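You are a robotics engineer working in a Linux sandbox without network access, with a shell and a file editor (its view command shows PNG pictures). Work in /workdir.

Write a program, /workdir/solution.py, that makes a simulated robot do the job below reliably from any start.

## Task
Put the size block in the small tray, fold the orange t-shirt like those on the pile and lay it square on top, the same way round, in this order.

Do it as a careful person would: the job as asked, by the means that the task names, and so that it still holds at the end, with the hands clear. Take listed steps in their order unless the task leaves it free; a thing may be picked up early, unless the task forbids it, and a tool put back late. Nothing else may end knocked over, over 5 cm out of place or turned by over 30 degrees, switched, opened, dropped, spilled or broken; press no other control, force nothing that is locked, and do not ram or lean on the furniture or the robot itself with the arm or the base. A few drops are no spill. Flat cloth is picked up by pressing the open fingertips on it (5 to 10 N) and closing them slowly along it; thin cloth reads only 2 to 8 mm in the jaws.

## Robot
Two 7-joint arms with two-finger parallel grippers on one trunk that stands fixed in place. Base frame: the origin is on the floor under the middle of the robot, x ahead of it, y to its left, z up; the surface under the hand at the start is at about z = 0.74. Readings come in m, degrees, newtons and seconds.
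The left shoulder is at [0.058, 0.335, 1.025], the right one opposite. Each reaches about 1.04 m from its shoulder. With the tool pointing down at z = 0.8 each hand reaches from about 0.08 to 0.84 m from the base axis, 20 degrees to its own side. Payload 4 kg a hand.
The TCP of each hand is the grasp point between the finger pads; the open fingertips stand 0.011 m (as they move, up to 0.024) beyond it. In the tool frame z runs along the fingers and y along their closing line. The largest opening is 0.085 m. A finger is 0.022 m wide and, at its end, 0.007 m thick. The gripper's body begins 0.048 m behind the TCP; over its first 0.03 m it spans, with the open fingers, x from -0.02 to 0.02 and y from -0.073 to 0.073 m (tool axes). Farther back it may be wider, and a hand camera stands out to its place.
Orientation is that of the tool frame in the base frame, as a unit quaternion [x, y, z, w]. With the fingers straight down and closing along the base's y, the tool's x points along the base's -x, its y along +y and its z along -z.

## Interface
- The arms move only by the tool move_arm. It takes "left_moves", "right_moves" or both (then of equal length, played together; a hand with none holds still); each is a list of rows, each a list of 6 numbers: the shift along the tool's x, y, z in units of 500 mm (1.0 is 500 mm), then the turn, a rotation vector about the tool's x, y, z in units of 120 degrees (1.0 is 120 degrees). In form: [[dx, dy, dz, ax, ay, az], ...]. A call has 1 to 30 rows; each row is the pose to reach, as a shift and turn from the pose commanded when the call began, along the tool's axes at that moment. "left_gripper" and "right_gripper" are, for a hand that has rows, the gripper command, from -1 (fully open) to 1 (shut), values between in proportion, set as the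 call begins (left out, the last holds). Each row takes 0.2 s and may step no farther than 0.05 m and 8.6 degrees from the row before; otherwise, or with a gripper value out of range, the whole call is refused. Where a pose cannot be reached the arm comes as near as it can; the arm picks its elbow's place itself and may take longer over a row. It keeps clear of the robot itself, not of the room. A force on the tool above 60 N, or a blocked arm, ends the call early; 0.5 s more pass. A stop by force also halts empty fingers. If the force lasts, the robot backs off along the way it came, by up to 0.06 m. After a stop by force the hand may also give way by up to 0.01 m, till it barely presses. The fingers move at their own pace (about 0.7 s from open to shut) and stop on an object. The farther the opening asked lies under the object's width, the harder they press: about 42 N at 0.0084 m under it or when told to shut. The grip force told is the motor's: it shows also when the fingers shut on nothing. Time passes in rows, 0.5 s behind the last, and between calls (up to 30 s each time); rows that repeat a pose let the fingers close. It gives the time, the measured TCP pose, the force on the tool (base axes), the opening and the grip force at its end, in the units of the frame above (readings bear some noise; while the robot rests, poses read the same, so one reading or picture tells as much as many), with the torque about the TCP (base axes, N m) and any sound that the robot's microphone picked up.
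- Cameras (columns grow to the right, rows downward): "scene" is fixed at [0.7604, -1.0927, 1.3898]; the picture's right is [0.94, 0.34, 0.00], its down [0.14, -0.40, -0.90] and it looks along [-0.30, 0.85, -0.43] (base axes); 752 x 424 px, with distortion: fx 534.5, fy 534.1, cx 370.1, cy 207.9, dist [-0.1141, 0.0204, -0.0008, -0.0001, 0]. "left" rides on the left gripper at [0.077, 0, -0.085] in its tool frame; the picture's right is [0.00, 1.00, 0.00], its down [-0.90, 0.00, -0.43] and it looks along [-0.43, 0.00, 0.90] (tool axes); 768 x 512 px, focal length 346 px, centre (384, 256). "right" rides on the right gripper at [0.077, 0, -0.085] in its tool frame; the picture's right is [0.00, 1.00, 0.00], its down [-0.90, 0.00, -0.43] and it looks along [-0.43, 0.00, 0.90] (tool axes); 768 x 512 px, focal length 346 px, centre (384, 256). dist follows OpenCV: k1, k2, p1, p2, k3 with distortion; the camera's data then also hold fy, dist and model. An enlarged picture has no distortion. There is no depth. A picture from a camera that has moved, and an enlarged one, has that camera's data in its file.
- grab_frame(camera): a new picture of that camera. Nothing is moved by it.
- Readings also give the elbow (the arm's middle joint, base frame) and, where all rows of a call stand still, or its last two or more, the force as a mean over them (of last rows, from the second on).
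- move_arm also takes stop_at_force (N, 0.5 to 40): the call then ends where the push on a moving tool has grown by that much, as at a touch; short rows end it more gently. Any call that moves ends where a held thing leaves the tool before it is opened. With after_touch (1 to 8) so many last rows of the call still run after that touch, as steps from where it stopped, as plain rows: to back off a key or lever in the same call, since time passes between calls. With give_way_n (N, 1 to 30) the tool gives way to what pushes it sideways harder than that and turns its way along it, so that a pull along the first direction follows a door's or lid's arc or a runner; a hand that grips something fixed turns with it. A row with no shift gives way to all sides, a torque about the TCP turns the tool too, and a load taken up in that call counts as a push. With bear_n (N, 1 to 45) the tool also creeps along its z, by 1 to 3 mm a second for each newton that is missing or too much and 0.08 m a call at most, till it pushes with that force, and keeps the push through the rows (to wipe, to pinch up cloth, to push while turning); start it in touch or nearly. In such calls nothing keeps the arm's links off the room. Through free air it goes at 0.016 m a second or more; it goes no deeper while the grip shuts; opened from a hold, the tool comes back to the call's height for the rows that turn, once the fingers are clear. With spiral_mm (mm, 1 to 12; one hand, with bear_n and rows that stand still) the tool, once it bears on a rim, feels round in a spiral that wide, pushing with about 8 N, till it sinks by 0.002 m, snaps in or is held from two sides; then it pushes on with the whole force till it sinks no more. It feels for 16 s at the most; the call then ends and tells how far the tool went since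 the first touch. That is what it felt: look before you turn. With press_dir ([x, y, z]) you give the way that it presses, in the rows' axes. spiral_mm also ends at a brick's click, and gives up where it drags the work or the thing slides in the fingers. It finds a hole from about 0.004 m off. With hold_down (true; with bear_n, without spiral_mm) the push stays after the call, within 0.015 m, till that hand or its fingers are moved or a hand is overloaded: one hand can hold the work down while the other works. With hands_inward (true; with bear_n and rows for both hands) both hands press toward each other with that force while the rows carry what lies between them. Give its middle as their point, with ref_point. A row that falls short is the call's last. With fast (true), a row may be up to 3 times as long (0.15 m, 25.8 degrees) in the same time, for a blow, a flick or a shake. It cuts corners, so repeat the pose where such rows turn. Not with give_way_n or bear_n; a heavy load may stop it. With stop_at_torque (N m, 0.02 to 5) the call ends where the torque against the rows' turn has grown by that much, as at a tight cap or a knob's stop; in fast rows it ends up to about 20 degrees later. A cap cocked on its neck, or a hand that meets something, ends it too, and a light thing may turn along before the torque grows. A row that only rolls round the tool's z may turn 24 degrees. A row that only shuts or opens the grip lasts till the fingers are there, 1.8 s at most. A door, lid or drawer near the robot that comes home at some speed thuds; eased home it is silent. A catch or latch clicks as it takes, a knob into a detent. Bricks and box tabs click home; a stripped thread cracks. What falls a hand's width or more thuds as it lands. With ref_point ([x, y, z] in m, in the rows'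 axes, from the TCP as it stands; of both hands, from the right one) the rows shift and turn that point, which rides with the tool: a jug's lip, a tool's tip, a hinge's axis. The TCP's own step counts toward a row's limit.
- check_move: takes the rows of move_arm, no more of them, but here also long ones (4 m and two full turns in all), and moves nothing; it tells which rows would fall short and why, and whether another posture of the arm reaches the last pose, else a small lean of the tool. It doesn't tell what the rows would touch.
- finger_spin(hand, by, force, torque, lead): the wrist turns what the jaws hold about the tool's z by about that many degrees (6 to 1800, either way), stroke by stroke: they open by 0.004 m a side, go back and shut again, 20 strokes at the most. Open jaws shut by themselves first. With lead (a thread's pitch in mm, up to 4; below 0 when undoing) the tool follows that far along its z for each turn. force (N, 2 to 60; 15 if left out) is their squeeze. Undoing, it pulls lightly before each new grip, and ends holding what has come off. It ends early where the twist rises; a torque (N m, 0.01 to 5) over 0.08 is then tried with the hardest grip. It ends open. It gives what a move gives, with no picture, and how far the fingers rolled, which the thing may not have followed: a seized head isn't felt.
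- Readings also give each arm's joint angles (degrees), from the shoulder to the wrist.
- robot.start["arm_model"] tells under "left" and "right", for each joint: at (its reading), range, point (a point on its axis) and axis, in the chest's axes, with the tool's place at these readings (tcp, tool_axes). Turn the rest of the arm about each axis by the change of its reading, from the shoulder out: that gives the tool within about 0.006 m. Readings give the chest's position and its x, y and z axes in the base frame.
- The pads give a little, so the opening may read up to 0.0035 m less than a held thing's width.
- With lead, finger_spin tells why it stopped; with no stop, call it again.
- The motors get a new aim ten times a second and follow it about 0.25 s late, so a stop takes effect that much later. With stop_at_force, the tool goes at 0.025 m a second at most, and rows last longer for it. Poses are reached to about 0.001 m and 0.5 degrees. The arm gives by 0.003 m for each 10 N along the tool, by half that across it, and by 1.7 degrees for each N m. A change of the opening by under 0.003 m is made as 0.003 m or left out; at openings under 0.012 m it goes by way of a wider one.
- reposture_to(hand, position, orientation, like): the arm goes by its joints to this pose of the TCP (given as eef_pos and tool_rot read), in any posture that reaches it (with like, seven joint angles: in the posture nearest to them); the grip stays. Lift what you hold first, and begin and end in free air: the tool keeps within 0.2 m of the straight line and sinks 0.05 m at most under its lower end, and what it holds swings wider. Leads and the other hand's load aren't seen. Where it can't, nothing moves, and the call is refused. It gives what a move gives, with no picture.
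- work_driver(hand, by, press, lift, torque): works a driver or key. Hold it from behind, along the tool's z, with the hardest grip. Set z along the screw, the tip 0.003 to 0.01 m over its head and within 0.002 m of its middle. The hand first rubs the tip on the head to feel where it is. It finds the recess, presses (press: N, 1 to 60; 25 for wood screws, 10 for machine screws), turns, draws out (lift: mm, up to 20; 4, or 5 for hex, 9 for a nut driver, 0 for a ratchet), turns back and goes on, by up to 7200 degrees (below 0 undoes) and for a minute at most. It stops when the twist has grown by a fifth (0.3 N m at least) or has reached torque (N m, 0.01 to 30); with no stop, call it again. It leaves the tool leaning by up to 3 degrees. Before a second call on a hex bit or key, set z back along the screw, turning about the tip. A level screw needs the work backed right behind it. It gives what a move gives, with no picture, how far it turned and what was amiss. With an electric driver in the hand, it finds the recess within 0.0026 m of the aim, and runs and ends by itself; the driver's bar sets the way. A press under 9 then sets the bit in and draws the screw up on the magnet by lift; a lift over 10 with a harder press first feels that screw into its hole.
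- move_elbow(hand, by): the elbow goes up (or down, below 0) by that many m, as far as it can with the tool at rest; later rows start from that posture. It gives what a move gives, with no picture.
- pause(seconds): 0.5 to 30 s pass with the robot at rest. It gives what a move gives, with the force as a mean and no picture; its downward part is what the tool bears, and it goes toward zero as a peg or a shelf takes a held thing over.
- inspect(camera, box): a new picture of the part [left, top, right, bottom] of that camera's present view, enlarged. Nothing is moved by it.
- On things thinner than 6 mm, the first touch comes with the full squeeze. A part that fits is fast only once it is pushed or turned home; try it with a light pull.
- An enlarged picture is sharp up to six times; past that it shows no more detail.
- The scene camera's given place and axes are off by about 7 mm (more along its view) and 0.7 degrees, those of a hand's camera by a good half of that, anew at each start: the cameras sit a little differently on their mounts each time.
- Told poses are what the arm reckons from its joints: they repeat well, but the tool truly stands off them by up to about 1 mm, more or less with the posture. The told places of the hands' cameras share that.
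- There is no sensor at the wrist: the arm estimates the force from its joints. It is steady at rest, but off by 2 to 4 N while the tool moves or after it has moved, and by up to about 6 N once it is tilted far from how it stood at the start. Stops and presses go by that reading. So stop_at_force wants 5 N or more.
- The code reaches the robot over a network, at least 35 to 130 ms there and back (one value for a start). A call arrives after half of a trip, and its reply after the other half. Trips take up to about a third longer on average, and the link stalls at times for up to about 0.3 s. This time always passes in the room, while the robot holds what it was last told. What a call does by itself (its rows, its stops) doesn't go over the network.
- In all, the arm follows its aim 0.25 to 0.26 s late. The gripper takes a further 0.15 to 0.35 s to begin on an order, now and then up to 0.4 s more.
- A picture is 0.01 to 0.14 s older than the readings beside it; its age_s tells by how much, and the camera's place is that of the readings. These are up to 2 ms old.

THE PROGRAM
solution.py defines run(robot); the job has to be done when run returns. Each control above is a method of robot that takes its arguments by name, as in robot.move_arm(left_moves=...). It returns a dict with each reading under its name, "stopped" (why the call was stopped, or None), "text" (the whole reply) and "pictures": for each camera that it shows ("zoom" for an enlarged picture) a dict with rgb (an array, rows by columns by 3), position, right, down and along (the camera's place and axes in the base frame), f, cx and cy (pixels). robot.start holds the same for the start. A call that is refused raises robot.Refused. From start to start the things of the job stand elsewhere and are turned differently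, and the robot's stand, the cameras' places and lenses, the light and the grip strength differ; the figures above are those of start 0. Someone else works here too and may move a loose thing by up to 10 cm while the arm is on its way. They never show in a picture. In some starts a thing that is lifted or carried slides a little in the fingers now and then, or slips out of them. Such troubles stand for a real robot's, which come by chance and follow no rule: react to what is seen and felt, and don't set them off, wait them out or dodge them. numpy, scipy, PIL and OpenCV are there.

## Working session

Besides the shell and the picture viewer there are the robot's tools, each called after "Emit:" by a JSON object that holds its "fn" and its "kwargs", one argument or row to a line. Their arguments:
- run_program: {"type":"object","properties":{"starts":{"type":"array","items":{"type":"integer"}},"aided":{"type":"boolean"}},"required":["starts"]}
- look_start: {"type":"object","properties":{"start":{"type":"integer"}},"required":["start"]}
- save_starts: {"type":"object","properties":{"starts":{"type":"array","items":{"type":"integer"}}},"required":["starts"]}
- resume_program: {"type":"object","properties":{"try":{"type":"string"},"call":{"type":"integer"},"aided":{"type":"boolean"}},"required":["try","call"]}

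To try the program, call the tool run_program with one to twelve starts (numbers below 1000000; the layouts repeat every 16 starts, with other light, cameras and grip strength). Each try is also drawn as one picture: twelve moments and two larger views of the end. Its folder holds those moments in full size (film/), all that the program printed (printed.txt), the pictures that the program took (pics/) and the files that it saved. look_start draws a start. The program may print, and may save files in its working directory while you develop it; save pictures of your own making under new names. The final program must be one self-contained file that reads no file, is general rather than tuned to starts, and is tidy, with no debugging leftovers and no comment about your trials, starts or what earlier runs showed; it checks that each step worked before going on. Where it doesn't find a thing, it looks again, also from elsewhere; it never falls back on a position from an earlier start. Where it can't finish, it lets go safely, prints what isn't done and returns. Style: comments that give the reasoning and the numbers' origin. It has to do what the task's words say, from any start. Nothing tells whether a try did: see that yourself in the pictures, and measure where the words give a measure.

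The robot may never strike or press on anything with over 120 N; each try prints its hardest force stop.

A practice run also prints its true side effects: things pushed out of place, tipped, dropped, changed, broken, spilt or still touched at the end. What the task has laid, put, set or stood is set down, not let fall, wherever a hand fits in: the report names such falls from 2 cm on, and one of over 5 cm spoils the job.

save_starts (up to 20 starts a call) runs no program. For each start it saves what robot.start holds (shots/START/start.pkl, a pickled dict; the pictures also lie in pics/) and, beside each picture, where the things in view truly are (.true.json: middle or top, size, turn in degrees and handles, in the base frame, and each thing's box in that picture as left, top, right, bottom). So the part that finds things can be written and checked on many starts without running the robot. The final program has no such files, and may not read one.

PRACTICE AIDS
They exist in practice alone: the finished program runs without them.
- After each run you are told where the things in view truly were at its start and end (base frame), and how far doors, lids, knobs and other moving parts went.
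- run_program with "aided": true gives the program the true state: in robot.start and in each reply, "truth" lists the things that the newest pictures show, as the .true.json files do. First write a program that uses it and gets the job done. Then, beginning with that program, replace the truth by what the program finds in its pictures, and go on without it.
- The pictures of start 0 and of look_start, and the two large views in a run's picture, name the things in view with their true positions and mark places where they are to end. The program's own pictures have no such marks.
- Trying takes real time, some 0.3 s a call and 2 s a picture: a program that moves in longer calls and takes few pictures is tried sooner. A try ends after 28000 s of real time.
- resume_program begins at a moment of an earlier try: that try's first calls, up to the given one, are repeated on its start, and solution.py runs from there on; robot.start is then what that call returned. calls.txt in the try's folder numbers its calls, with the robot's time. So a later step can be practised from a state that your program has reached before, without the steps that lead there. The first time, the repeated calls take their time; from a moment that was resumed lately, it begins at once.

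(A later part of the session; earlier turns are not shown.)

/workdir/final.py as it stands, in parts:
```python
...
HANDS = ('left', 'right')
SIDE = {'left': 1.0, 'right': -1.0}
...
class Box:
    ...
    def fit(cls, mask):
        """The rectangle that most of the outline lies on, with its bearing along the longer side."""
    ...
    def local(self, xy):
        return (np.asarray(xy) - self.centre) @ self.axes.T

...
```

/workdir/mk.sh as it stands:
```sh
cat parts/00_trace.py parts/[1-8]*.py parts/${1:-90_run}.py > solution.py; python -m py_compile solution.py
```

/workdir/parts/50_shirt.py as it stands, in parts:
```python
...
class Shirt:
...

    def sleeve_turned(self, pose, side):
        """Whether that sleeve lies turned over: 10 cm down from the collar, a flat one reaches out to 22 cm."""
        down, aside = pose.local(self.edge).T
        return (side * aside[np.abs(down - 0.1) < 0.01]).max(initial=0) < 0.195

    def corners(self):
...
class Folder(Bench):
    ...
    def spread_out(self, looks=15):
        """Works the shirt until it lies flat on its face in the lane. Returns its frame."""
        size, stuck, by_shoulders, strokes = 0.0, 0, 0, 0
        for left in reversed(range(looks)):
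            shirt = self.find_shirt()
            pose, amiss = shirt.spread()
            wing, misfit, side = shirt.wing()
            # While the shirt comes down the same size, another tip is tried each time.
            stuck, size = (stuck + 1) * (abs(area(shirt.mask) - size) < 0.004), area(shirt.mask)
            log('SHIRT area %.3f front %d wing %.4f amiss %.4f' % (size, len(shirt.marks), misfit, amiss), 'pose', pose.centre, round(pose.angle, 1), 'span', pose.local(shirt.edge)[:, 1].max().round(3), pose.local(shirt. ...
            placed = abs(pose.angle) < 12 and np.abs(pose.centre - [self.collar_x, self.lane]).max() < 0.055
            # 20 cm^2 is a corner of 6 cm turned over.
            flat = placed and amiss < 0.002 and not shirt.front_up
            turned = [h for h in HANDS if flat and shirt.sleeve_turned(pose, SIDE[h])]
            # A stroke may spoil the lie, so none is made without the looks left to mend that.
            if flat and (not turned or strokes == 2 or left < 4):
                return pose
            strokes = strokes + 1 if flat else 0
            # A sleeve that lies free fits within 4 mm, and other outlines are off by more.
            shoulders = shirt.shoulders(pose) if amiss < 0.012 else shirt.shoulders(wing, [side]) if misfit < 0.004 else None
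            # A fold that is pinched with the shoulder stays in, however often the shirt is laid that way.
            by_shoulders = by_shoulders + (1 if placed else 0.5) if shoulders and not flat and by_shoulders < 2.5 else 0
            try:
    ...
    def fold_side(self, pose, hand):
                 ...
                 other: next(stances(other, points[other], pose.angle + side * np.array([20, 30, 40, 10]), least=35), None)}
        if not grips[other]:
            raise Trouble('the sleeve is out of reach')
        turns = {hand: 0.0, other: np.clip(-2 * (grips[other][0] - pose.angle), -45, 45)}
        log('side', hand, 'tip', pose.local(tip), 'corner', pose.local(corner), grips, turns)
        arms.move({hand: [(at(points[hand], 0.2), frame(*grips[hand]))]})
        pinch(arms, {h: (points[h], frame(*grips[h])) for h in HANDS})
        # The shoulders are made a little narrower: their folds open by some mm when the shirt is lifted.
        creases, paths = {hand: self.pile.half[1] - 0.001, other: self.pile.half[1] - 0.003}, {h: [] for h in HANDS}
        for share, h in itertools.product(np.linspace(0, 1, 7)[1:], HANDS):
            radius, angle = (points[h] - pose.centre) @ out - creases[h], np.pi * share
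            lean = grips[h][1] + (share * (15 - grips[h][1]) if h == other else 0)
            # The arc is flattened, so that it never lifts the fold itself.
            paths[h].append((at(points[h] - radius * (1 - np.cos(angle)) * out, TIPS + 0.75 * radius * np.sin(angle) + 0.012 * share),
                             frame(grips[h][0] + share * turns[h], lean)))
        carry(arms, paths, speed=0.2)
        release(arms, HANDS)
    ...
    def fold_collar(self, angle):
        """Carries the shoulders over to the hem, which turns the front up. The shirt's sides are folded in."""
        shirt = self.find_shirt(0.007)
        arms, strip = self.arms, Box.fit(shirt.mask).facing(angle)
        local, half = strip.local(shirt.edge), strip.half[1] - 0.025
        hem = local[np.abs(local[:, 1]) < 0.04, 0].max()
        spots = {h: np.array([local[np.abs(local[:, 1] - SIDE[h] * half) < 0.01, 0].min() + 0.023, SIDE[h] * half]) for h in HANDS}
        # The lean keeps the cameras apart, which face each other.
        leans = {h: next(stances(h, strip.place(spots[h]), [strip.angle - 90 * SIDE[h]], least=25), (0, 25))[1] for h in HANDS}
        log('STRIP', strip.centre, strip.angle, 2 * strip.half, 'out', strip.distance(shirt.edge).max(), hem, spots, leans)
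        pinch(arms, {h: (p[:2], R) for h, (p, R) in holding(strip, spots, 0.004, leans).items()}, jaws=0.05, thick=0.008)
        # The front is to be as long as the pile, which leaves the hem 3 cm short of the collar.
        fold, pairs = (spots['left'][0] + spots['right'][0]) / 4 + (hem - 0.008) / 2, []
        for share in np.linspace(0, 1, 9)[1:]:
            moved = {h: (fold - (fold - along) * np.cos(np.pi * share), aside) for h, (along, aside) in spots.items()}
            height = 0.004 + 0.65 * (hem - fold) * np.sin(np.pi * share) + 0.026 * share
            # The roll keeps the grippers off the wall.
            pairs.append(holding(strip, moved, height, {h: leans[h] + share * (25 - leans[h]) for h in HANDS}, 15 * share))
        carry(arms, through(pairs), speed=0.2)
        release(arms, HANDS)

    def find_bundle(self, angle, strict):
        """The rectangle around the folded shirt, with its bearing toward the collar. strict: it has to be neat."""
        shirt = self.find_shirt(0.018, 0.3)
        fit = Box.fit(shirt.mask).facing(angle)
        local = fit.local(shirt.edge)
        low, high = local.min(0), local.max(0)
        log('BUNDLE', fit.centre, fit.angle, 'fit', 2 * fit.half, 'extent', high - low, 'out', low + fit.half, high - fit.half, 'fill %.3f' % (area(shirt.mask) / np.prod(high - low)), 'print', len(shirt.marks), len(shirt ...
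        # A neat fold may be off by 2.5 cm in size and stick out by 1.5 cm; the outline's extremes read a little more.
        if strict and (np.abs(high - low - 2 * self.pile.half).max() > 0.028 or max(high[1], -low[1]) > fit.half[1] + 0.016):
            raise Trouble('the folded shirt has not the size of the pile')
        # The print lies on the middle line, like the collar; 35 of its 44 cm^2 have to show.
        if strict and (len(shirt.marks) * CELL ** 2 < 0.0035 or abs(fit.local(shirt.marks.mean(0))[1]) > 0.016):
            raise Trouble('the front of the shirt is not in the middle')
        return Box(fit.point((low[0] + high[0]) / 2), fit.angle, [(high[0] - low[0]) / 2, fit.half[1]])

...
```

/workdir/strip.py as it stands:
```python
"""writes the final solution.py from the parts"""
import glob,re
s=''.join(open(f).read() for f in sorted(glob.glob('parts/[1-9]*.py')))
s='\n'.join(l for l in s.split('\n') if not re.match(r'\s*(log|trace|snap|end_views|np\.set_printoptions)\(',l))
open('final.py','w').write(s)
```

```bash
cd /workdir; for d in runs/031_*; do echo "== $d"; grep -E "SHIRT|trouble|SMOOTH|STRIP|BUNDLE|END|CREASE" $d/log.txt | sed 's/truth.*//; s/{.name.*//' | cut -c1-170; done | head -230
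```

```text
== runs/031_start132
SHIRT area 0.031 front 0 wing 0.0098 amiss 0.1018 pose [ 0.244 -0.158] 54.9 span 0.026 -0.199 
SHIRT area 0.128 front 0 wing 0.0049 amiss 0.0287 pose [0.249 0.104] -1.8 span 0.253 -0.264 
SHIRT area 0.112 front 404 wing 0.0026 amiss 0.0372 pose [0.674 0.242] -138.0 span 0.192 -0.294 
SHIRT area 0.152 front 0 wing 0.0055 amiss 0.0014 pose [0.332 0.061] 6.1 span 0.223 -0.201 
SMOOTH ['right']
SHIRT area 0.161 front 0 wing 0.0034 amiss 0.0016 pose [0.32  0.084] 0.8 span 0.214 -0.27 
CREASE left -0.004141507081518003
CREASE right -0.0008332509265902427
STRIP [0.574 0.086] -0.1753180397365668 [0.455 0.188] out 0.009034928952293964 0.22761050658307572 {'left': array([-0.212,  0.069]), 'right': array([-0.207, -0.069])} {'l
BUNDLE [0.728 0.092] -1.4336692760903702 fit [0.244 0.197] extent [0.256 0.201] out [-0.001 -0.003] [0.011 0.001] fill 0.899 print 1248 [0.124 0.006] 
END 1076 [0.006 0.004] [-0.008  0.001] [0.019 0.001] 
trouble the shirt does not lie square on the pile
SHIRT area 0.032 front 558 wing 0.0107 amiss 0.1120 pose [0.691 0.091] -129.2 span -0.03 -0.258 
SHIRT area 0.086 front 0 wing 0.0050 amiss 0.0572 pose [0.642 0.267] -145.2 span 0.191 -0.212 
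SHIRT area 0.112 front 0 wing 0.0020 amiss 0.0363 pose [0.672 0.256] -134.8 span 0.191 -0.289 
SHIRT area 0.157 front 0 wing 0.0047 amiss 0.0015 pose [ 0.534 -0.145] 83.9 span 0.217 -0.243 
SHIRT area 0.160 front 0 wing 0.0048 amiss 0.0000 pose [0.317 0.095] -2.7 span 0.228 -0.239 
CREASE left 0.008976134480826833
CREASE right 0.003532170306531815
STRIP [0.573 0.08 ] -3.398570834459804 [0.464 0.198] out 0.018125379398670177 0.23183240334379665 {'left': array([-0.216,  0.074]), 'right': array([-0.208, -0.074])} {'le
BUNDLE [0.708 0.072] -2.9117928258287407 fit [0.223 0.204] extent [0.244 0.207] out [-0.002 -0.002] [0.019 0.001] fill 0.892 print 1117 [0.11  0.015] 
END 946 [-0.014  0.005] [-0.006 -0.013] [0.01  0.003] 
== runs/031_start133
SHIRT area 0.031 front 0 wing 0.0100 amiss 0.1032 pose [ 0.352 -0.08 ] -27.6 span 0.188 -0.024 
SHIRT area 0.096 front 0 wing 0.0021 amiss 0.0504 pose [0.724 0.051] -143.3 span 0.217 -0.265 
SHIRT area 0.153 front 1165 wing 0.0060 amiss 0.0022 pose [0.589 0.149] -83.0 span 0.205 -0.226 
SHIRT area 0.151 front 0 wing 0.0077 amiss 0.0045 pose [ 0.616 -0.378] 87.9 span 0.213 -0.209 
SHIRT area 0.158 front 0 wing 0.0061 amiss 0.0021 pose [ 0.363 -0.093] -0.9 span 0.205 -0.244 
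SHIRT area 0.161 front 0 wing 0.0055 amiss 0.0000 pose [ 0.371 -0.088] 0.9 span 0.201 -0.246 
SMOOTH ['left']
SHIRT area 0.167 front 0 wing 0.0034 amiss 0.0000 pose [ 0.367 -0.095] 2.2 span 0.25 -0.243 
CREASE left -0.0035499689233303017
CREASE right -0.0006275695701910416
STRIP [ 0.627 -0.09 ] 0.2542401174454767 [0.462 0.191] out 0.011861263774357478 0.23099408688242207 {'left': array([-0.214,  0.071]), 'right': array([-0.21 , -0.071])} {'
BUNDLE [ 0.782 -0.09 ] 2.576784579315273 fit [0.249 0.19 ] extent [0.257 0.194] out [-0.001 -0.003] [0.006 0.002] fill 0.946 print 1199 [0.116 0.015] 
END 1066 [-0.007  0.007] [-0.009 -0.013] [0.008 0.013] 
== runs/031_start134
SHIRT area 0.031 front 0 wing 0.0097 amiss 0.1034 pose [ 0.231 -0.226] 57.1 span 0.01 -0.189 
SHIRT area 0.106 front 490 wing 0.0026 amiss 0.0521 pose [0.603 0.297] -136.2 span 0.266 -0.232 
SHIRT area 0.147 front 0 wing 0.0062 amiss 0.0020 pose [0.335 0.167] -10.2 span 0.197 -0.203 
SHIRT area 0.151 front 0 wing 0.0066 amiss 0.0008 pose [0.311 0.088] 6.6 span 0.202 -0.199 
SMOOTH ['left', 'right']
SHIRT area 0.163 front 0 wing 0.0042 amiss 0.0008 pose [0.309 0.099] 4.6 span 0.233 -0.26 
CREASE left 0.0018080214078457085
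CREASE right -0.003022129244974414
STRIP [0.567 0.118] 3.5960802509857217 [0.456 0.196] out 0.011153212291315384 0.22931984714952236 {'left': array([-0.213,  0.073]), 'right': array([-0.213, -0.073])} {'le
BUNDLE [0.712 0.129] 7.084061749053035 fit [0.237 0.191] extent [0.256 0.199] out [-0.002 -0.002] [0.018 0.006] fill 0.869 print 1147 [0.121 0.   ] 
END 1079 [-0.001 -0.012] [-0.014 -0.012] [0.013 0.01 ] 
== runs/031_start135
SHIRT area 0.031 front 0 wing 0.0099 amiss 0.1014 pose [ 0.349 -0.196] 54.9 span 0.027 -0.199 
SHIRT area 0.103 front 222 wing 0.0019 amiss 0.0484 pose [0.744 0.086] -143.9 span 0.221 -0.281 
SHIRT area 0.157 front 0 wing 0.0048 amiss 0.0004 pose [ 0.437 -0.006] -4.8 span 0.206 -0.218 
SMOOTH ['right']
SHIRT area 0.163 front 0 wing 0.0041 amiss 0.0005 pose [ 0.435 -0.007] -4.9 span 0.208 -0.263 
CREASE left 0.00051254488196531
CREASE right -0.00040688404368435793
STRIP [ 0.691 -0.032] -5.314828935487071 [0.461 0.189] out 0.015891821022126662 0.23207410647488058 {'left': array([-0.221,  0.07 ]), 'right': array([-0.211, -0.07 ])} {'
BUNDLE [ 0.859 -0.047] -1.6351628521275643 fit [0.258 0.19 ] extent [0.275 0.194] out [-0.004 -0.001] [0.012 0.002] fill 0.901 print 1181 [0.142 0.002] 
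trouble the folded shirt has not the size of the pile
SHIRT area 0.046 front 1453 wing 0.0084 amiss 0.0992 pose [ 0.677 -0.103] 55.0 span 0.037 -0.27 
SHIRT area 0.087 front 0 wing 0.0055 amiss 0.0607 pose [0.758 0.163] -139.6 span 0.174 -0.234 
SHIRT area 0.114 front 0 wing 0.0020 amiss 0.0440 pose [ 0.725 -0.191] 138.7 span 0.244 -0.268 
SHIRT area 0.163 front 0 wing 0.0051 amiss 0.0000 pose [ 0.663 -0.277] 84.4 span 0.244 -0.222 
SHIRT area 0.167 front 0 wing 0.0058 amiss 0.0000 pose [ 0.424 -0.02 ] -3.7 span 0.239 -0.23 
SMOOTH ['right']
SHIRT area 0.169 front 0 wing 0.0032 amiss 0.0000 pose [ 0.424 -0.019] -4.0 span 0.238 -0.255 
CREASE left 0.015128977522331652
CREASE right 0.00914222653294157
STRIP [ 0.683 -0.035] -5.651114183499999 [0.469 0.204] out 0.014582975890141237 0.2350223120419208 {'left': array([-0.21 ,  0.077]), 'right': array([-0.218, -0.077])} {'l
BUNDLE [ 0.827 -0.06 ] -7.948922195220575 fit [0.241 0.21 ] extent [0.257 0.214] out [-0.003 -0.001] [0.013 0.002] fill 0.896 print 1264 [0.112 0.004] 
END 978 [-0.009 -0.008] [-0.006 -0.021] [0.019 0.003] 
trouble the shirt does not lie square on the pile
SHIRT area 0.031 front 240 wing 0.0108 amiss 0.1109 pose [ 0.448 -0.157] 77.8 span -0.025 -0.234 
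SHIRT area 0.090 front 0 wing 0.0050 amiss 0.0559 pose [0.759 0.151] -142.9 span 0.176 -0.243 
SHIRT area 0.117 front 0 wing 0.0021 amiss 0.0420 pose [0.721 0.159] -140.3 span 0.26 -0.239 
SHIRT area 0.165 front 0 wing 0.0028 amiss 0.0000 pose [0.653 0.219] -82.6 span 0.255 -0.215 
SHIRT area 0.168 front 0 wing 0.0049 amiss 0.0000 pose [ 0.426 -0.029] 1.0 span 0.227 -0.229 
CREASE left 0.009750884521427486
CREASE right -0.007264769482204725
STRIP [ 0.681 -0.026] -0.2000433154680934 [0.469 0.187] out 0.014276168692437752 0.240840811571602 {'left': array([-0.21 ,  0.069]), 'right': array([-0.218, -0.069])} {'l
BUNDLE [ 0.839 -0.024] 3.826890790320334 fit [0.242 0.198] extent [0.256 0.211] out [-0.001 -0.01 ] [0.013 0.003] fill 0.866 print 1144 [ 0.116 -0.001] 
END 1033 [-0.004  0.004] [-0.008 -0.001] [0.017 0.011] 
== runs/031_start136
SHIRT area 0.030 front 0 wing 0.0101 amiss 0.1033 pose [0.175 0.004] -27.5 span 0.185 -0.025 
SHIRT area 0.103 front 594 wing 0.0023 amiss 0.0538 pose [0.536 0.195] -134.0 span 0.265 -0.229 
SHIRT area 0.147 front 0 wing 0.0068 amiss 0.0019 pose [0.272 0.042] -9.6 span 0.201 -0.207 
SMOOTH ['left', 'right']
SHIRT area 0.162 front 0 wing 0.0034 amiss 0.0014 pose [0.256 0.016] -2.7 span 0.267 -0.249 
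CREASE left 0.0033569167818364998
CREASE right -0.003988296953163412
STRIP [ 0.521 -0.001] -2.970061929496808 [0.447 0.186] out 0.010916807527149214 0.22198684406642402 {'left': array([-0.211,  0.068]), 'right': array([-0.205, -0.068])} {'
BUNDLE [ 0.659 -0.007] -4.198683252528838 fit [0.231 0.184] extent [0.246 0.188] out [-0.002 -0.002] [0.013 0.002] fill 0.911 print 1392 [0.11  0.006] 
END 1033 [-0.012 -0.005] [-0.008 -0.012] [ 0.006 -0.005] 
== runs/031_start137
SHIRT area 0.031 front 0 wing 0.0097 amiss 0.1087 pose [0.245 0.003] -74.8 span 0.24 0.021 
SHIRT area 0.120 front 733 wing 0.0018 amiss 0.0403 pose [0.585 0.065] -137.7 span 0.266 -0.239 
SHIRT area 0.154 front 0 wing 0.0044 amiss 0.0008 pose [ 0.279 -0.099] -5.1 span 0.214 -0.213 
SMOOTH ['right']
SHIRT area 0.161 front 0 wing 0.0036 amiss 0.0008 pose [ 0.278 -0.094] -6.3 span 0.211 -0.265 
CREASE left 0.005473287723579134
CREASE right -0.007730266451809964
STRIP [ 0.529 -0.119] -5.236675148795484 [0.461 0.196] out 0.009294715076357402 0.23106849487229553 {'left': array([-0.215,  0.073]), 'right': array([-0.211, -0.073])} {'
BUNDLE [ 0.674 -0.141] -9.27417610266366 fit [0.238 0.201] extent [0.259 0.204] out [-0.002 -0.002] [0.019 0.001] fill 0.876 print 1266 [0.116 0.012] 
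END 1101 [0.005 0.004] [-0.003 -0.003] [0.021 0.009] 
trouble the shirt does not lie square on the pile
SHIRT area 0.030 front 239 wing 0.0099 amiss 0.1027 pose [ 0.052 -0.079] -18.6 span 0.189 -0.013 
SHIRT area 0.079 front 0 wing 0.0046 amiss 0.0622 pose [0.606 0.076] -143.7 span 0.19 -0.217 
SHIRT area 0.088 front 0 wing 0.0080 amiss 0.0604 pose [ 0.623 -0.29 ] 141.3 span 0.263 -0.176 
SHIRT area 0.103 front 0 wing 0.0074 amiss 0.0490 pose [ 0.618 -0.27 ] 137.9 span 0.269 -0.205 
SHIRT area 0.092 front 0 wing 0.0045 amiss 0.0574 pose [ 0.607 -0.283] 138.7 span 0.269 -0.174 
SHIRT area 0.099 front 0 wing 0.0040 amiss 0.0472 pose [ 0.615 -0.278] 143.3 span 0.258 -0.176 
SHIRT area 0.095 front 0 wing 0.0050 amiss 0.0513 pose [ 0.596 -0.264] 140.5 span 0.26 -0.177 
SHIRT area 0.095 front 0 wing 0.0054 amiss 0.0526 pose [ 0.591 -0.252] 142.0 span 0.265 -0.183 
SHIRT area 0.093 front 0 wing 0.0075 amiss 0.0561 pose [0.611 0.021] -146.2 span 0.173 -0.264 
SHIRT area 0.095 front 0 wing 0.0063 amiss 0.0525 pose [0.624 0.062] -135.3 span 0.179 -0.252 
SHIRT area 0.115 front 0 wing 0.0026 amiss 0.0331 pose [0.616 0.08 ] -135.5 span 0.19 -0.257 
SHIRT area 0.162 front 0 wing 0.0031 amiss 0.0004 pose [ 0.516 -0.366] 87.0 span 0.272 -0.217 
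SHIRT area 0.163 front 0 wing 0.0052 amiss 0.0000 pose [ 0.274 -0.102] -1.4 span 0.25 -0.217 
CREASE left 0.0011491494371761307
CREASE right 0.012776288594867818
STRIP [ 0.519 -0.121] -0.20956659768364716 [0.466 0.206] out 0.009969816211339216 0.23516390138061297 {'left': array([-0.212,  0.078]), 'right': array([-0.204, -0.078])} 
BUNDLE [ 0.672 -0.122] 0.12350513141112174 fit [0.244 0.204] extent [0.26  0.214] out [-0.003 -0.006] [0.012 0.004] fill 0.885 print 1123 [0.102 0.009] 
END 1099 [-0.012  0.002] [-0.004 -0.011] [0.018 0.005] 
trouble the shirt does not lie square on the pile
SHIRT area 0.029 front 110 wing 0.0100 amiss 0.1038 pose [0.506 0.171] -88.0 span 0.038 -0.179 
trouble a pinch took no cloth
SHIRT area 0.039 front 5 wing 0.0096 amiss 0.0958 pose [ 0.511 -0.347] 88.6 span 0.178 -0.049 
SHIRT area 0.106 front 1350 wing 0.0021 amiss 0.0359 pose [0.407 0.148] -80.2 span 0.196 -0.175 
SHIRT area 0.150 front 0 wing 0.0066 amiss 0.0001 pose [ 0.282 -0.111] 3.1 span 0.172 -0.206 
SMOOTH ['left', 'right']
SHIRT area 0.161 front 0 wing 0.0037 amiss 0.0000 pose [ 0.281 -0.104] 2.0 span 0.237 -0.221 
SMOOTH ['right']
SHIRT area 0.166 front 0 wing 0.0037 amiss 0.0001 pose [ 0.28  -0.103] 1.5 span 0.238 -0.27 
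CREASE left 0.004364264255502098
CREASE right -0.002031679765043287
STRIP [ 0.532 -0.097] 1.5883556475135663 [0.46  0.194] out 0.012540241998880763 0.2345502794302727 {'left': array([-0.206,  0.072]), 'right': array([-0.219, -0.072])} {'l
BUNDLE [ 0.681 -0.088] 1.629114707200813 fit [0.237 0.204] extent [0.25  0.208] out [-0.002 -0.003] [0.011 0.001] fill 0.893 print 1250 [ 0.112 -0.003] 
END 1067 [-0.009  0.002] [-0.01  -0.009] [0.011 0.005] 
== runs/031_start138
SHIRT area 0.031 front 0 wing 0.0100 amiss 0.1034 pose [ 0.183 -0.085] -11.2 span 0.185 -0.026 
SHIRT area 0.099 front 499 wing 0.0039 amiss 0.0476 pose [0.609 0.158] -142.8 span 0.209 -0.267 
SHIRT area 0.144 front 0 wing 0.0032 amiss 0.0084 pose [0.296 0.114] -22.6 span 0.196 -0.264 
SHIRT area 0.115 front 582 wing 0.0027 amiss 0.0338 pose [0.617 0.172] -137.1 span 0.19 -0.28 
SHIRT area 0.153 front 0 wing 0.0051 amiss 0.0011 pose [ 0.271 -0.011] 3.7 span 0.225 -0.205 
SMOOTH ['left', 'right']
SHIRT area 0.152 front 0 wing 0.0069 amiss 0.0012 pose [0.238 0.124] -4.2 span 0.206 -0.221 
SHIRT area 0.159 front 0 wing 0.0050 amiss 0.0002 pose [ 0.263 -0.012] 3.2 span 0.213 -0.21 
SMOOTH ['right']
SHIRT area 0.167 front 0 wing 0.0029 amiss 0.0004 pose [ 0.261 -0.009] 2.2 span 0.212 -0.272 
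SMOOTH ['left']
SHIRT area 0.172 front 0 wing 0.0029 amiss 0.0004 pose [ 0.26 -0.01] 2.6 span 0.261 -0.272 
CREASE left 0.001114203713439385
CREASE right 0.0005701346288096987
STRIP [ 0.518 -0.001] 1.0644172879963207 [0.461 0.194] out 0.008440505542079813 0.23289979837364572 {'left': array([-0.21 ,  0.072]), 'right': array([-0.216, -0.072])} {'
BUNDLE [0.656 0.005] 1.6188861279548235 fit [0.237 0.195] extent [0.245 0.199] out [-0.002 -0.001] [0.006 0.002] fill 0.916 print 1322 [ 0.114 -0.004] 
END 1033 [-0.007 -0.002] [-0.006 -0.003] [0.011 0.005] 
== runs/031_start139
SHIRT area 0.031 front 0 wing 0.0099 amiss 0.1009 pose [0.539 0.188] -73.4 span 0.037 -0.182 
SHIRT area 0.099 front 0 wing 0.0020 amiss 0.0475 pose [0.738 0.203] -142.0 span 0.206 -0.304 
SHIRT area 0.156 front 1292 wing 0.0059 amiss 0.0011 pose [0.595 0.328] -82.6 span 0.221 -0.221 
SHIRT area 0.161 front 0 wing 0.0057 amiss 0.0006 pose [ 0.621 -0.185] 90.2 span 0.237 -0.197 
SHIRT area 0.166 front 0 wing 0.0058 amiss 0.0001 pose [0.378 0.085] -0.8 span 0.237 -0.205 
CREASE left 0.0021191876011669025
CREASE right -0.0009537622084659636
STRIP [0.628 0.074] -0.726617163254474 [0.464 0.189] out 0.009281796366855555 0.23407469319003876 {'left': array([-0.218,  0.07 ]), 'right': array([-0.213, -0.07 ])} {'le
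BUNDLE [0.796 0.077] -1.5035144993968856 fit [0.255 0.19 ] extent [0.27  0.211] out [-0.001 -0.019] [0.015 0.001] fill 0.845 print 1326 [0.136 0.009] 
trouble the folded shirt has not the size of the pile
SHIRT area 0.050 front 1492 wing 0.0080 amiss 0.0868 pose [ 0.806 -0.315] 84.7 span 0.175 -0.093 
SHIRT area 0.098 front 0 wing 0.0050 amiss 0.0543 pose [0.71  0.291] -136.1 span 0.175 -0.255 
SHIRT area 0.115 front 764 wing 0.0021 amiss 0.0453 pose [0.669 0.239] -136.6 span 0.266 -0.24 
SHIRT area 0.153 front 0 wing 0.0046 amiss 0.0043 pose [0.393 0.116] -4.8 span 0.214 -0.232 
SHIRT area 0.158 front 0 wing 0.0053 amiss 0.0002 pose [0.377 0.056] 2.4 span 0.235 -0.207 
CREASE left -5.974159312038818e-05
CREASE right 0.006391148055656534
STRIP [0.628 0.058] 0.8048193919019297 [0.463 0.19 ] out 0.011921669215890024 0.2337234731513344 {'left': array([-0.218,  0.07 ]), 'right': array([-0.214, -0.07 ])} {'lef
BUNDLE [0.776 0.062] -0.37218848036798136 fit [0.243 0.195] extent [0.261 0.2  ] out [-0.001 -0.002] [0.017 0.003] fill 0.896 print 1410 [0.126 0.004] 
END 1047 [0.002 0.003] [-0.01   0.001] [0.015 0.009] 
== runs/031_start140
trouble a move was cut short (stopped in row 25 (right hand): the held thing left the tool; the commanded pose is now the measured one)
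SHIRT area 0.031 front 0 wing 0.0099 amiss 0.1017 pose [ 0.512 -0.419] 48.3 span 0.18 -0.022 
SHIRT area 0.103 front 477 wing 0.0026 amiss 0.0520 pose [0.746 0.14 ] -151.5 span 0.211 -0.289 
SHIRT area 0.152 front 0 wing 0.0053 amiss 0.0018 pose [0.428 0.042] -3.3 span 0.21 -0.241 
SMOOTH ['left']
SHIRT area 0.159 front 0 wing 0.0042 amiss 0.0025 pose [0.423 0.019] 3.8 span 0.265 -0.237 
SHIRT area 0.166 front 0 wing 0.0051 amiss 0.0002 pose [0.424 0.022] 0.2 span 0.235 -0.249 
CREASE left -0.004812197096072959
CREASE right 0.00676001626954488
STRIP [0.681 0.012] -0.3115847938195202 [0.463 0.192] out 0.009559527964179193 0.2307577194690794 {'left': array([-0.215,  0.071]), 'right': array([-0.214, -0.071])} {'le
BUNDLE [0.833 0.013] 0.3642071490990588 fit [0.242 0.192] extent [0.266 0.197] out [-0.002 -0.003] [0.021 0.002] fill 0.877 print 1415 [0.127 0.014] 
trouble the folded shirt has not the size of the pile
SHIRT area 0.048 front 1675 wing 0.0083 amiss 0.0880 pose [ 0.876 -0.374] 88.5 span 0.175 -0.09 
SHIRT area 0.078 front 0 wing 0.0055 amiss 0.0589 pose [0.63  0.337] -87.8 span 0.148 -0.181 
SHIRT area 0.092 front 0 wing 0.0060 amiss 0.0563 pose [ 0.722 -0.174] 135.1 span 0.248 -0.181 
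SHIRT area 0.096 front 0 wing 0.0049 amiss 0.0509 pose [0.329 0.053] 4.7 span 0.173 -0.257 
SHIRT area 0.087 front 0 wing 0.0052 amiss 0.0558 pose [0.757 0.172] -142.9 span 0.184 -0.27 
SHIRT area 0.071 front 0 wing 0.0084 amiss 0.0722 pose [ 0.76  -0.141] 121.1 span 0.257 -0.183 
SHIRT area 0.079 front 0 wing 0.0079 amiss 0.0649 pose [0.665 0.177] -135.6 span 0.191 -0.185 
SHIRT area 0.114 front 624 wing 0.0039 amiss 0.0361 pose [0.764 0.168] -138.4 span 0.199 -0.275 
SHIRT area 0.148 front 0 wing 0.0046 amiss 0.0017 pose [0.428 0.033] 0.5 span 0.181 -0.227 
SMOOTH ['left']
SHIRT area 0.156 front 0 wing 0.0040 amiss 0.0015 pose [0.428 0.044] -1.1 span 0.241 -0.233 
CREASE left 0.009352008126679787
CREASE right 0.014304650367551616
STRIP [0.689 0.032] 0.49062615842419177 [0.453 0.224] out 0.01878004397941374 0.22953605134658775 {'left': array([-0.205,  0.087]), 'right': array([-0.208, -0.087])} {'le
BUNDLE [0.841 0.033] -1.99093954205253 fit [0.237 0.232] extent [0.271 0.255] out [-0.002 -0.02 ] [0.032 0.003] fill 0.791 print 1208 [0.133 0.005] 
trouble the folded shirt has not the size of the pile
SHIRT area 0.056 front 1405 wing 0.0077 amiss 0.0667 pose [ 1.206 -0.027] 178.9 span 0.084 -0.178 
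SHIRT area 0.093 front 0 wing 0.0051 amiss 0.0561 pose [0.752 0.207] -138.8 span 0.173 -0.26 
SHIRT area 0.098 front 8 wing 0.0026 amiss 0.0499 pose [ 0.769 -0.146] 142.2 span 0.259 -0.2 
SHIRT area 0.111 front 1263 wing 0.0020 amiss 0.0380 pose [ 0.753 -0.131] 133.4 span 0.275 -0.19 
SHIRT area 0.152 front 0 wing 0.0065 amiss 0.0018 pose [0.427 0.037] -4.0 span 0.196 -0.235 
SMOOTH ['left']
SHIRT area 0.159 front 0 wing 0.0061 amiss 0.0020 pose [0.427 0.032] -3.3 span 0.253 -0.233 
CREASE left -0.002140308946198391
CREASE right 0.0036700640981473243
STRIP [0.687 0.018] -1.6823118745189731 [0.45  0.199] out 0.017447378672270086 0.22838181821149367 {'left': array([-0.21 ,  0.074]), 'right': array([-0.206, -0.074])} {'l
BUNDLE [0.836 0.003] 1.1053105213755714 fit [0.237 0.225] extent [0.254 0.229] out [-0.003 -0.003] [0.013 0.001] fill 0.843 print 1316 [0.121 0.029] 
trouble the front of the shirt is not in the middle
SHIRT area 0.052 front 1574 wing 0.0084 amiss 0.0835 pose [0.87  0.371] -86.6 span 0.083 -0.177 
SHIRT area 0.094 front 0 wing 0.0056 amiss 0.0544 pose [0.743 0.21 ] -139.4 span 0.174 -0.257 
SHIRT area 0.093 front 140 wing 0.0025 amiss 0.0525 pose [ 0.768 -0.171] 142.0 span 0.258 -0.199 
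SHIRT area 0.132 front 0 wing 0.0045 amiss 0.0144 pose [0.429 0.069] -10.5 span 0.183 -0.195 
SHIRT area 0.110 front 433 wing 0.0029 amiss 0.0373 pose [0.757 0.18 ] -138.8 span 0.185 -0.298 
SHIRT area 0.155 front 0 wing 0.0064 amiss 0.0011 pose [0.428 0.052] -1.9 span 0.196 -0.23 
SMOOTH ['left']
SHIRT area 0.163 front 0 wing 0.0059 amiss 0.0011 pose [0.428 0.048] -1.2 span 0.247 -0.227 
CREASE left -0.0014728989476745086
CREASE right 0.007204377253300753
STRIP [0.682 0.034] -1.2294545060070732 [0.459 0.196] out 0.009342970673733325 0.22902330369577586 {'left': array([-0.208,  0.073]), 'right': array([-0.213, -0.073])} {'l
```

```bash
cd /workdir; cp -r parts old/parts_031; python - <<'E'
p='parts/50_shirt.py'; s=open(p).read()
def rep(a,b):
    global s
    assert s.count(a)==1,(s.count(a),a); s=s.replace(a,b)
rep('''    def sleeve_turned(self, pose, side):
        """Whether that sleeve lies turned over: 10 cm down from the collar, a flat one reaches out to 22 cm."""
        down, aside = pose.local(self.edge).T
        return (side * aside[np.abs(down - 0.1) < 0.01]).max(initial=0) < 0.195
''','''    def reach(self, pose, side, down):
        """How far the outline reaches out to that side, so far down from the collar."""
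        along, aside = pose.local(self.edge).T
        return (side * aside[np.abs(along - down) < 0.01]).max(initial=0)
''')
rep('''        size, stuck, by_shoulders, strokes = 0.0, 0, 0, 0
''','''        size, stuck, by_shoulders, strokes, relaid = 0.0, 0, 0, 0, 0
''')
rep('''            turned = [h for h in HANDS if flat and shirt.sleeve_turned(pose, SIDE[h])]
''','''            # Even a smaller tuck skews the folds, and is worth laying the shirt again; a flat hem reaches out 16 cm or more.
            if flat and relaid < 3 and left > 4 and (amiss > 0.001 or min(shirt.reach(pose, s, 0.465) for s in (1, -1)) < 0.15):
                flat, relaid, by_shoulders = False, relaid + 1, 0
            # 10 cm down from the collar, a sleeve that isn't turned over reaches out to 22 cm.
            turned = [h for h in HANDS if flat and shirt.reach(pose, SIDE[h], 0.1) < 0.195]
''')
rep("other: self.pile.half[1] - 0.003}","other: self.pile.half[1] - 0.005}")
rep('''        # The front is to be as long as the pile, which leaves the hem 3 cm short of the collar.
        fold, pairs = (spots['left'][0] + spots['right'][0]) / 4 + (hem - 0.008) / 2, []
''','''        # The front is to be as long as the pile, which leaves the hem about 1 cm short of the collar.
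        fold, pairs = (spots['left'][0] + spots['right'][0]) / 4 + (hem - 0.028) / 2, []
''')
rep('''        # A neat fold may be off by 2.5 cm in size and stick out by 1.5 cm; the outline's extremes read a little more.
        if strict and (np.abs(high - low - 2 * self.pile.half).max() > 0.028 or max(high[1], -low[1]) > fit.half[1] + 0.016):
''','''        # A neat fold may be off by 2.5 cm in size and stick out by 1.5 cm; the outline's extremes read a little more.
        # It will be 1 cm wider once it has been lifted.
        off_size = np.abs(high - low + [0, 0.01] - 2 * self.pile.half).max()
        if strict and (off_size > 0.028 or max(high[1], -low[1]) > fit.half[1] + 0.016):
''')
open(p,'w').write(s)
E
sh mk.sh; python strip.py; awk 'length>124{print FILENAME": "FNR": "length": "$0}' final.py; timeout 400 python hm.py runs/031_* 2>&1 | grep amiss | cut -c1-120
```

```text
final.py: 416: 125:     top = np.sum([v.plan('clear', 0) & (v.plan('bare', 0) | v.plan('orange', 0) | v.plan('blue', 0)) for v in views], axis=0)
final.py: 562: 147:                 arms.move({h: [(at(arms.pos(h)[:2] + shift, z), None) for z in (max(arms.pos(h)[2] - TABLE, 0.15), 0.1)] for h in held}, speed=0.2)
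final.py: 632: 148:             self.arms.move({hand: [min(poses, key=lambda pose: max(strain(hand, *pose), 0))]}, speed=0.22 if self.arms.holds(hand) else 0.5, rest=1)
final.py: 674: 126:             heads = [a for a in radial + np.arange(-50, 50, 2.5) if strain(hand, at(tray.centre, 0.025), frame(a, lean)) <= 0]
final.py: 675: 130:             return min(heads or [radial], key=lambda a: abs(wrap(a - tray.angle, 90)) + 0.1 * abs(wrap(a - tray.angle - 90, 180)))
final.py: 744: 128:         """Finds how the cameras sit on their mounts: the left looks at the block from several sides, the right at the print."""
final.py: 747: 136:         for head, height, offset in ((0, 0.22, (-0.04, 0)), (85, 0.22, (0, -0.04)), (85, 0.46, (-0.18, -0.1)), (0, 0.46, (-0.2, -0.17)),
final.py: 790: 134:         arms.move({hand: [(at(here.point(*spot), 0.11), R), (at(here.point(*spot), grip + 0.022), R)]}, speed=0.2, jaws={hand: 0.018})
final.py: 815: 132:         fits = (self.table.distance(corners).max(1) < -0.015) & (corners[..., 0].max(1) < self.near + 2 * self.table.half[0] - 0.06)
final.py: 823: 126:         """Slides the tray back, unless points of the cloth are in the way; it may stop 2.5 cm short of its place for them."""
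final.py: 886: 137:         """The shirt's frame (at the collar, bearing toward the hem) that fits the neck and one sleeve best; its misfit and that side."""
final.py: 889: 130:                                    options={'initial_simplex': start + 0.005 * np.eye(4, 3), 'xatol': 3e-4, 'fatol': 1e-5}), side)
final.py: 924: 130:             if shorter > 0.07 and 62 < turn * wrap(bearing(c - b) - bearing(b - a)) < 118 and b[0] > self.edge[:, 0].min() + 0.11:
final.py: 933: 128:         """The frame that fits the whole outline best, and how much (m^2) is missing from the body or lies outside the shape."""
final.py: 939: 130:         best = optimize.least_squares(depths, min(starts, key=lambda q: np.abs(depths(q)).mean()), loss='cauchy', f_scale=0.005).x
final.py: 973: 136:         return None if mask is None else Shirt(mask, np.any([v.plan('white', height) & v.plan('clear', height) for v in views], axis=0))
final.py: 1002: 133:         carry(arms, {'left': [(at(arms.pos('left'), 0.25), None), (at([x, self.lane - 0.2], 0.6), R)]}, speed=0.3, soft=True, rest=3)
final.py: 1033: 131:         leans = {h: np.clip(lean, 15, 45) * (abs(wrap(head - line - 90 - 90 * SIDE[h])) < 90) for h, (head, lean) in grips.items()}
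final.py: 1076: 129:         grips = {h: stance(h, points[h], line - SIDE[h] * mirror * SLOPE, turn=goal - line - SIDE[h] * twists[1]) for h in HANDS}
final.py: 1112: 125:             # Even a smaller tuck skews the folds, and is worth laying the shirt again; a flat hem reaches out 16 cm or more.
final.py: 1113: 128:             if flat and relaid < 3 and left > 4 and (amiss > 0.001 or min(shirt.reach(pose, s, 0.465) for s in (1, -1)) < 0.15):
final.py: 1122: 125:             shoulders = shirt.shoulders(pose) if amiss < 0.012 else shirt.shoulders(wing, [side]) if misfit < 0.004 else None
final.py: 1161: 134:             paths[h].append((at(points[h] - radius * (1 - np.cos(angle)) * out, TIPS + 0.75 * radius * np.sin(angle) + 0.012 * share),
final.py: 1176: 131:         spots = {h: np.array([local[np.abs(local[:, 1] - SIDE[h] * half) < 0.01, 0].min() + 0.023, SIDE[h] * half]) for h in HANDS}
final.py: 1178: 127:         leans = {h: next(stances(h, strip.place(spots[h]), [strip.angle - 90 * SIDE[h]], least=25), (0, 25))[1] for h in HANDS}
final.py: 1214: 139:             return through([holding(box, {h: (along, (bundle.half[1] - 0.03) * SIDE[h]) for h in HANDS}, height, {'left': 45, 'right': 10})
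final.py: 1222: 128:         carry(arms, both((pile, collar, top + hang - 0.012), (pile, collar - 0.06, top + hang - 0.06), (pile, 0.0, top + 0.115),
final.py: 1236: 129:                                  for along in (-0.058, -0.028, 0.002, 0.032) for z in (0.042, 0.012, 0.012, 0.042)]}, speed=0.06)
132 SMOO amiss 0.0014 [[168, 160, 170, 174], [155, 161, 165, 101]] true [[470, 167], [432, -168]]
132 side amiss 0.0016 [[170, 173, 189, 190], [157, 144, 150, 147]] true [[463, 187], [460, -150]]
132 side amiss 0.0000 [[168, 167, 167, 168], [163, 165, 169, 171]] true [[462, 165], [468, -176]]
133 SMOO amiss 0.0000 [[168, 166, 164, 167], [166, 168, 171, 170]] true [[474, 174], [480, -164]]
133 side amiss 0.0000 [[168, 165, 162, 162], [166, 169, 174, 175]] true [[480, 171], [478, -168]]
134 SMOO amiss 0.0008 [[163, 160, 157, 155], [167, 171, 157, 153]] true [[469, 152], [429, -147]]
134 side amiss 0.0008 [[155, 156, 154, 156], [169, 173, 161, 154]] true [[465, 157], [442, -144]]
135 SMOO amiss 0.0004 [[165, 166, 166, 169], [157, 157, 160, 151]] true [[455, 152], [443, -143]]
135 side amiss 0.0005 [[157, 156, 151, 153], [164, 170, 173, 164]] true [[467, 136], [440, -158]]
135 SMOO amiss 0.0000 [[170, 169, 170, 170], [170, 172, 174, 172]] true [[469, 156], [468, -154]]
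135 side amiss 0.0000 [[170, 169, 170, 168], [169, 171, 174, 172]] true [[469, 156], [468, -154]]
135 side amiss 0.0000 [[169, 170, 173, 176], [168, 167, 168, 165]] true [[482, 177], [471, -164]]
136 SMOO amiss 0.0019 [[167, 172, 172, 107], [157, 151, 150, 147]] true [[451, 158], [482, -145]]
136 side amiss 0.0014 [[157, 153, 149, 145], [167, 171, 175, 177]] true [[482, 129], [478, -176]]
137 SMOO amiss 0.0008 [[162, 168, 170, 171], [163, 157, 156, 138]] true [[462, 167], [434, -121]]
137 side amiss 0.0008 [[164, 168, 168, 169], [162, 158, 158, 141]] true [[467, 163], [432, -124]]
137 side amiss 0.0000 [[167, 160, 157, 159], [166, 171, 167, 164]] true [[476, 161], [465, -145]]
137 SMOO amiss 0.0001 [[170, 170, 165, 163], [157, 158, 161, 157]] true [[476, 157], [471, -147]]
137 SMOO amiss 0.0000 [[171, 169, 165, 162], [158, 160, 162, 158]] true [[477, 155], [471, -148]]
137 side amiss 0.0001 [[173, 172, 169, 167], [157, 157, 157, 154]] true [[476, 161], [477, -142]]
138 SMOO amiss 0.0011 [[166, 173, 170, 164], [165, 160, 157, 159]] true [[466, 138], [470, -161]]
138 SMOO amiss 0.0002 [[168, 170, 170, 166], [170, 167, 166, 169]] true [[483, 150], [471, -174]]
138 SMOO amiss 0.0004 [[170, 173, 174, 170], [169, 166, 164, 165]] true [[483, 154], [475, -170]]
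138 side amiss 0.0004 [[171, 173, 174, 171], [172, 169, 164, 171]] true [[479, 160], [470, -164]]
139 side amiss 0.0001 [[171, 166, 167, 169], [164, 171, 176, 170]] true [[469, 158], [455, -152]]
139 side amiss 0.0002 [[156, 154, 147, 154], [162, 162, 171, 178]] true [[459, 156], [464, -170]]
140 SMOO amiss 0.0018 [[156, 150, 150, 154], [171, 167, 173, 179]] true [[464, 138], [458, -183]]
140 side amiss 0.0002 [[169, 165, 163, 167], [164, 166, 170, 176]] true [[472, 164], [463, -176]]
140 SMOO amiss 0.0017 [[149, 153, 161, 154], [170, 170, 170, 173]] true [[439, 105], [470, -158]]
140 side amiss 0.0015 [[158, 167, 173, 152], [159, 156, 154, 157]] true [[430, 126], [472, -136]]
140 SMOO amiss 0.0018 [[168, 170, 170, 169], [156, 147, 148, 147]] true [[470, 157], [449, -158]]
140 side amiss 0.0020 [[169, 169, 169, 168], [156, 147, 151, 145]] true [[471, 156], [447, -159]]
140 SMOO amiss 0.0011 [[166, 175, 174, 170], [161, 156, 153, 143]] true [[452, 147], [464, -133]]
140 side amiss 0.0011 [[166, 175, 172, 169], [161, 156, 153, 142]] true [[452, 147], [464, -133]]
141 side amiss 0.0009 [[168, 169, 171, 170], [165, 169, 174, 173]] true [[465, 158], [466, -173]]
142 SMOO amiss 0.0008 [[168, 172, 170, 158], [152, 155, 160, 135]] true [[450, 148], [427, -119]]
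142 SMOO amiss 0.0000 [[167, 169, 168, 166], [167, 168, 172, 171]] true [[474, 157], [483, -166]]
142 side amiss 0.0000 [[169, 170, 169, 168], [169, 171, 175, 173]] true [[477, 157], [483, -165]]
143 side amiss 0.0012 [[164, 151, 141, 149], [160, 170, 176, 178]] true [[461, 150], [448, -176]]
143 side amiss 0.0018 [[167, 173, 174, 164], [169, 168, 171, 174]] true [[451, 162], [473, -173]]
```

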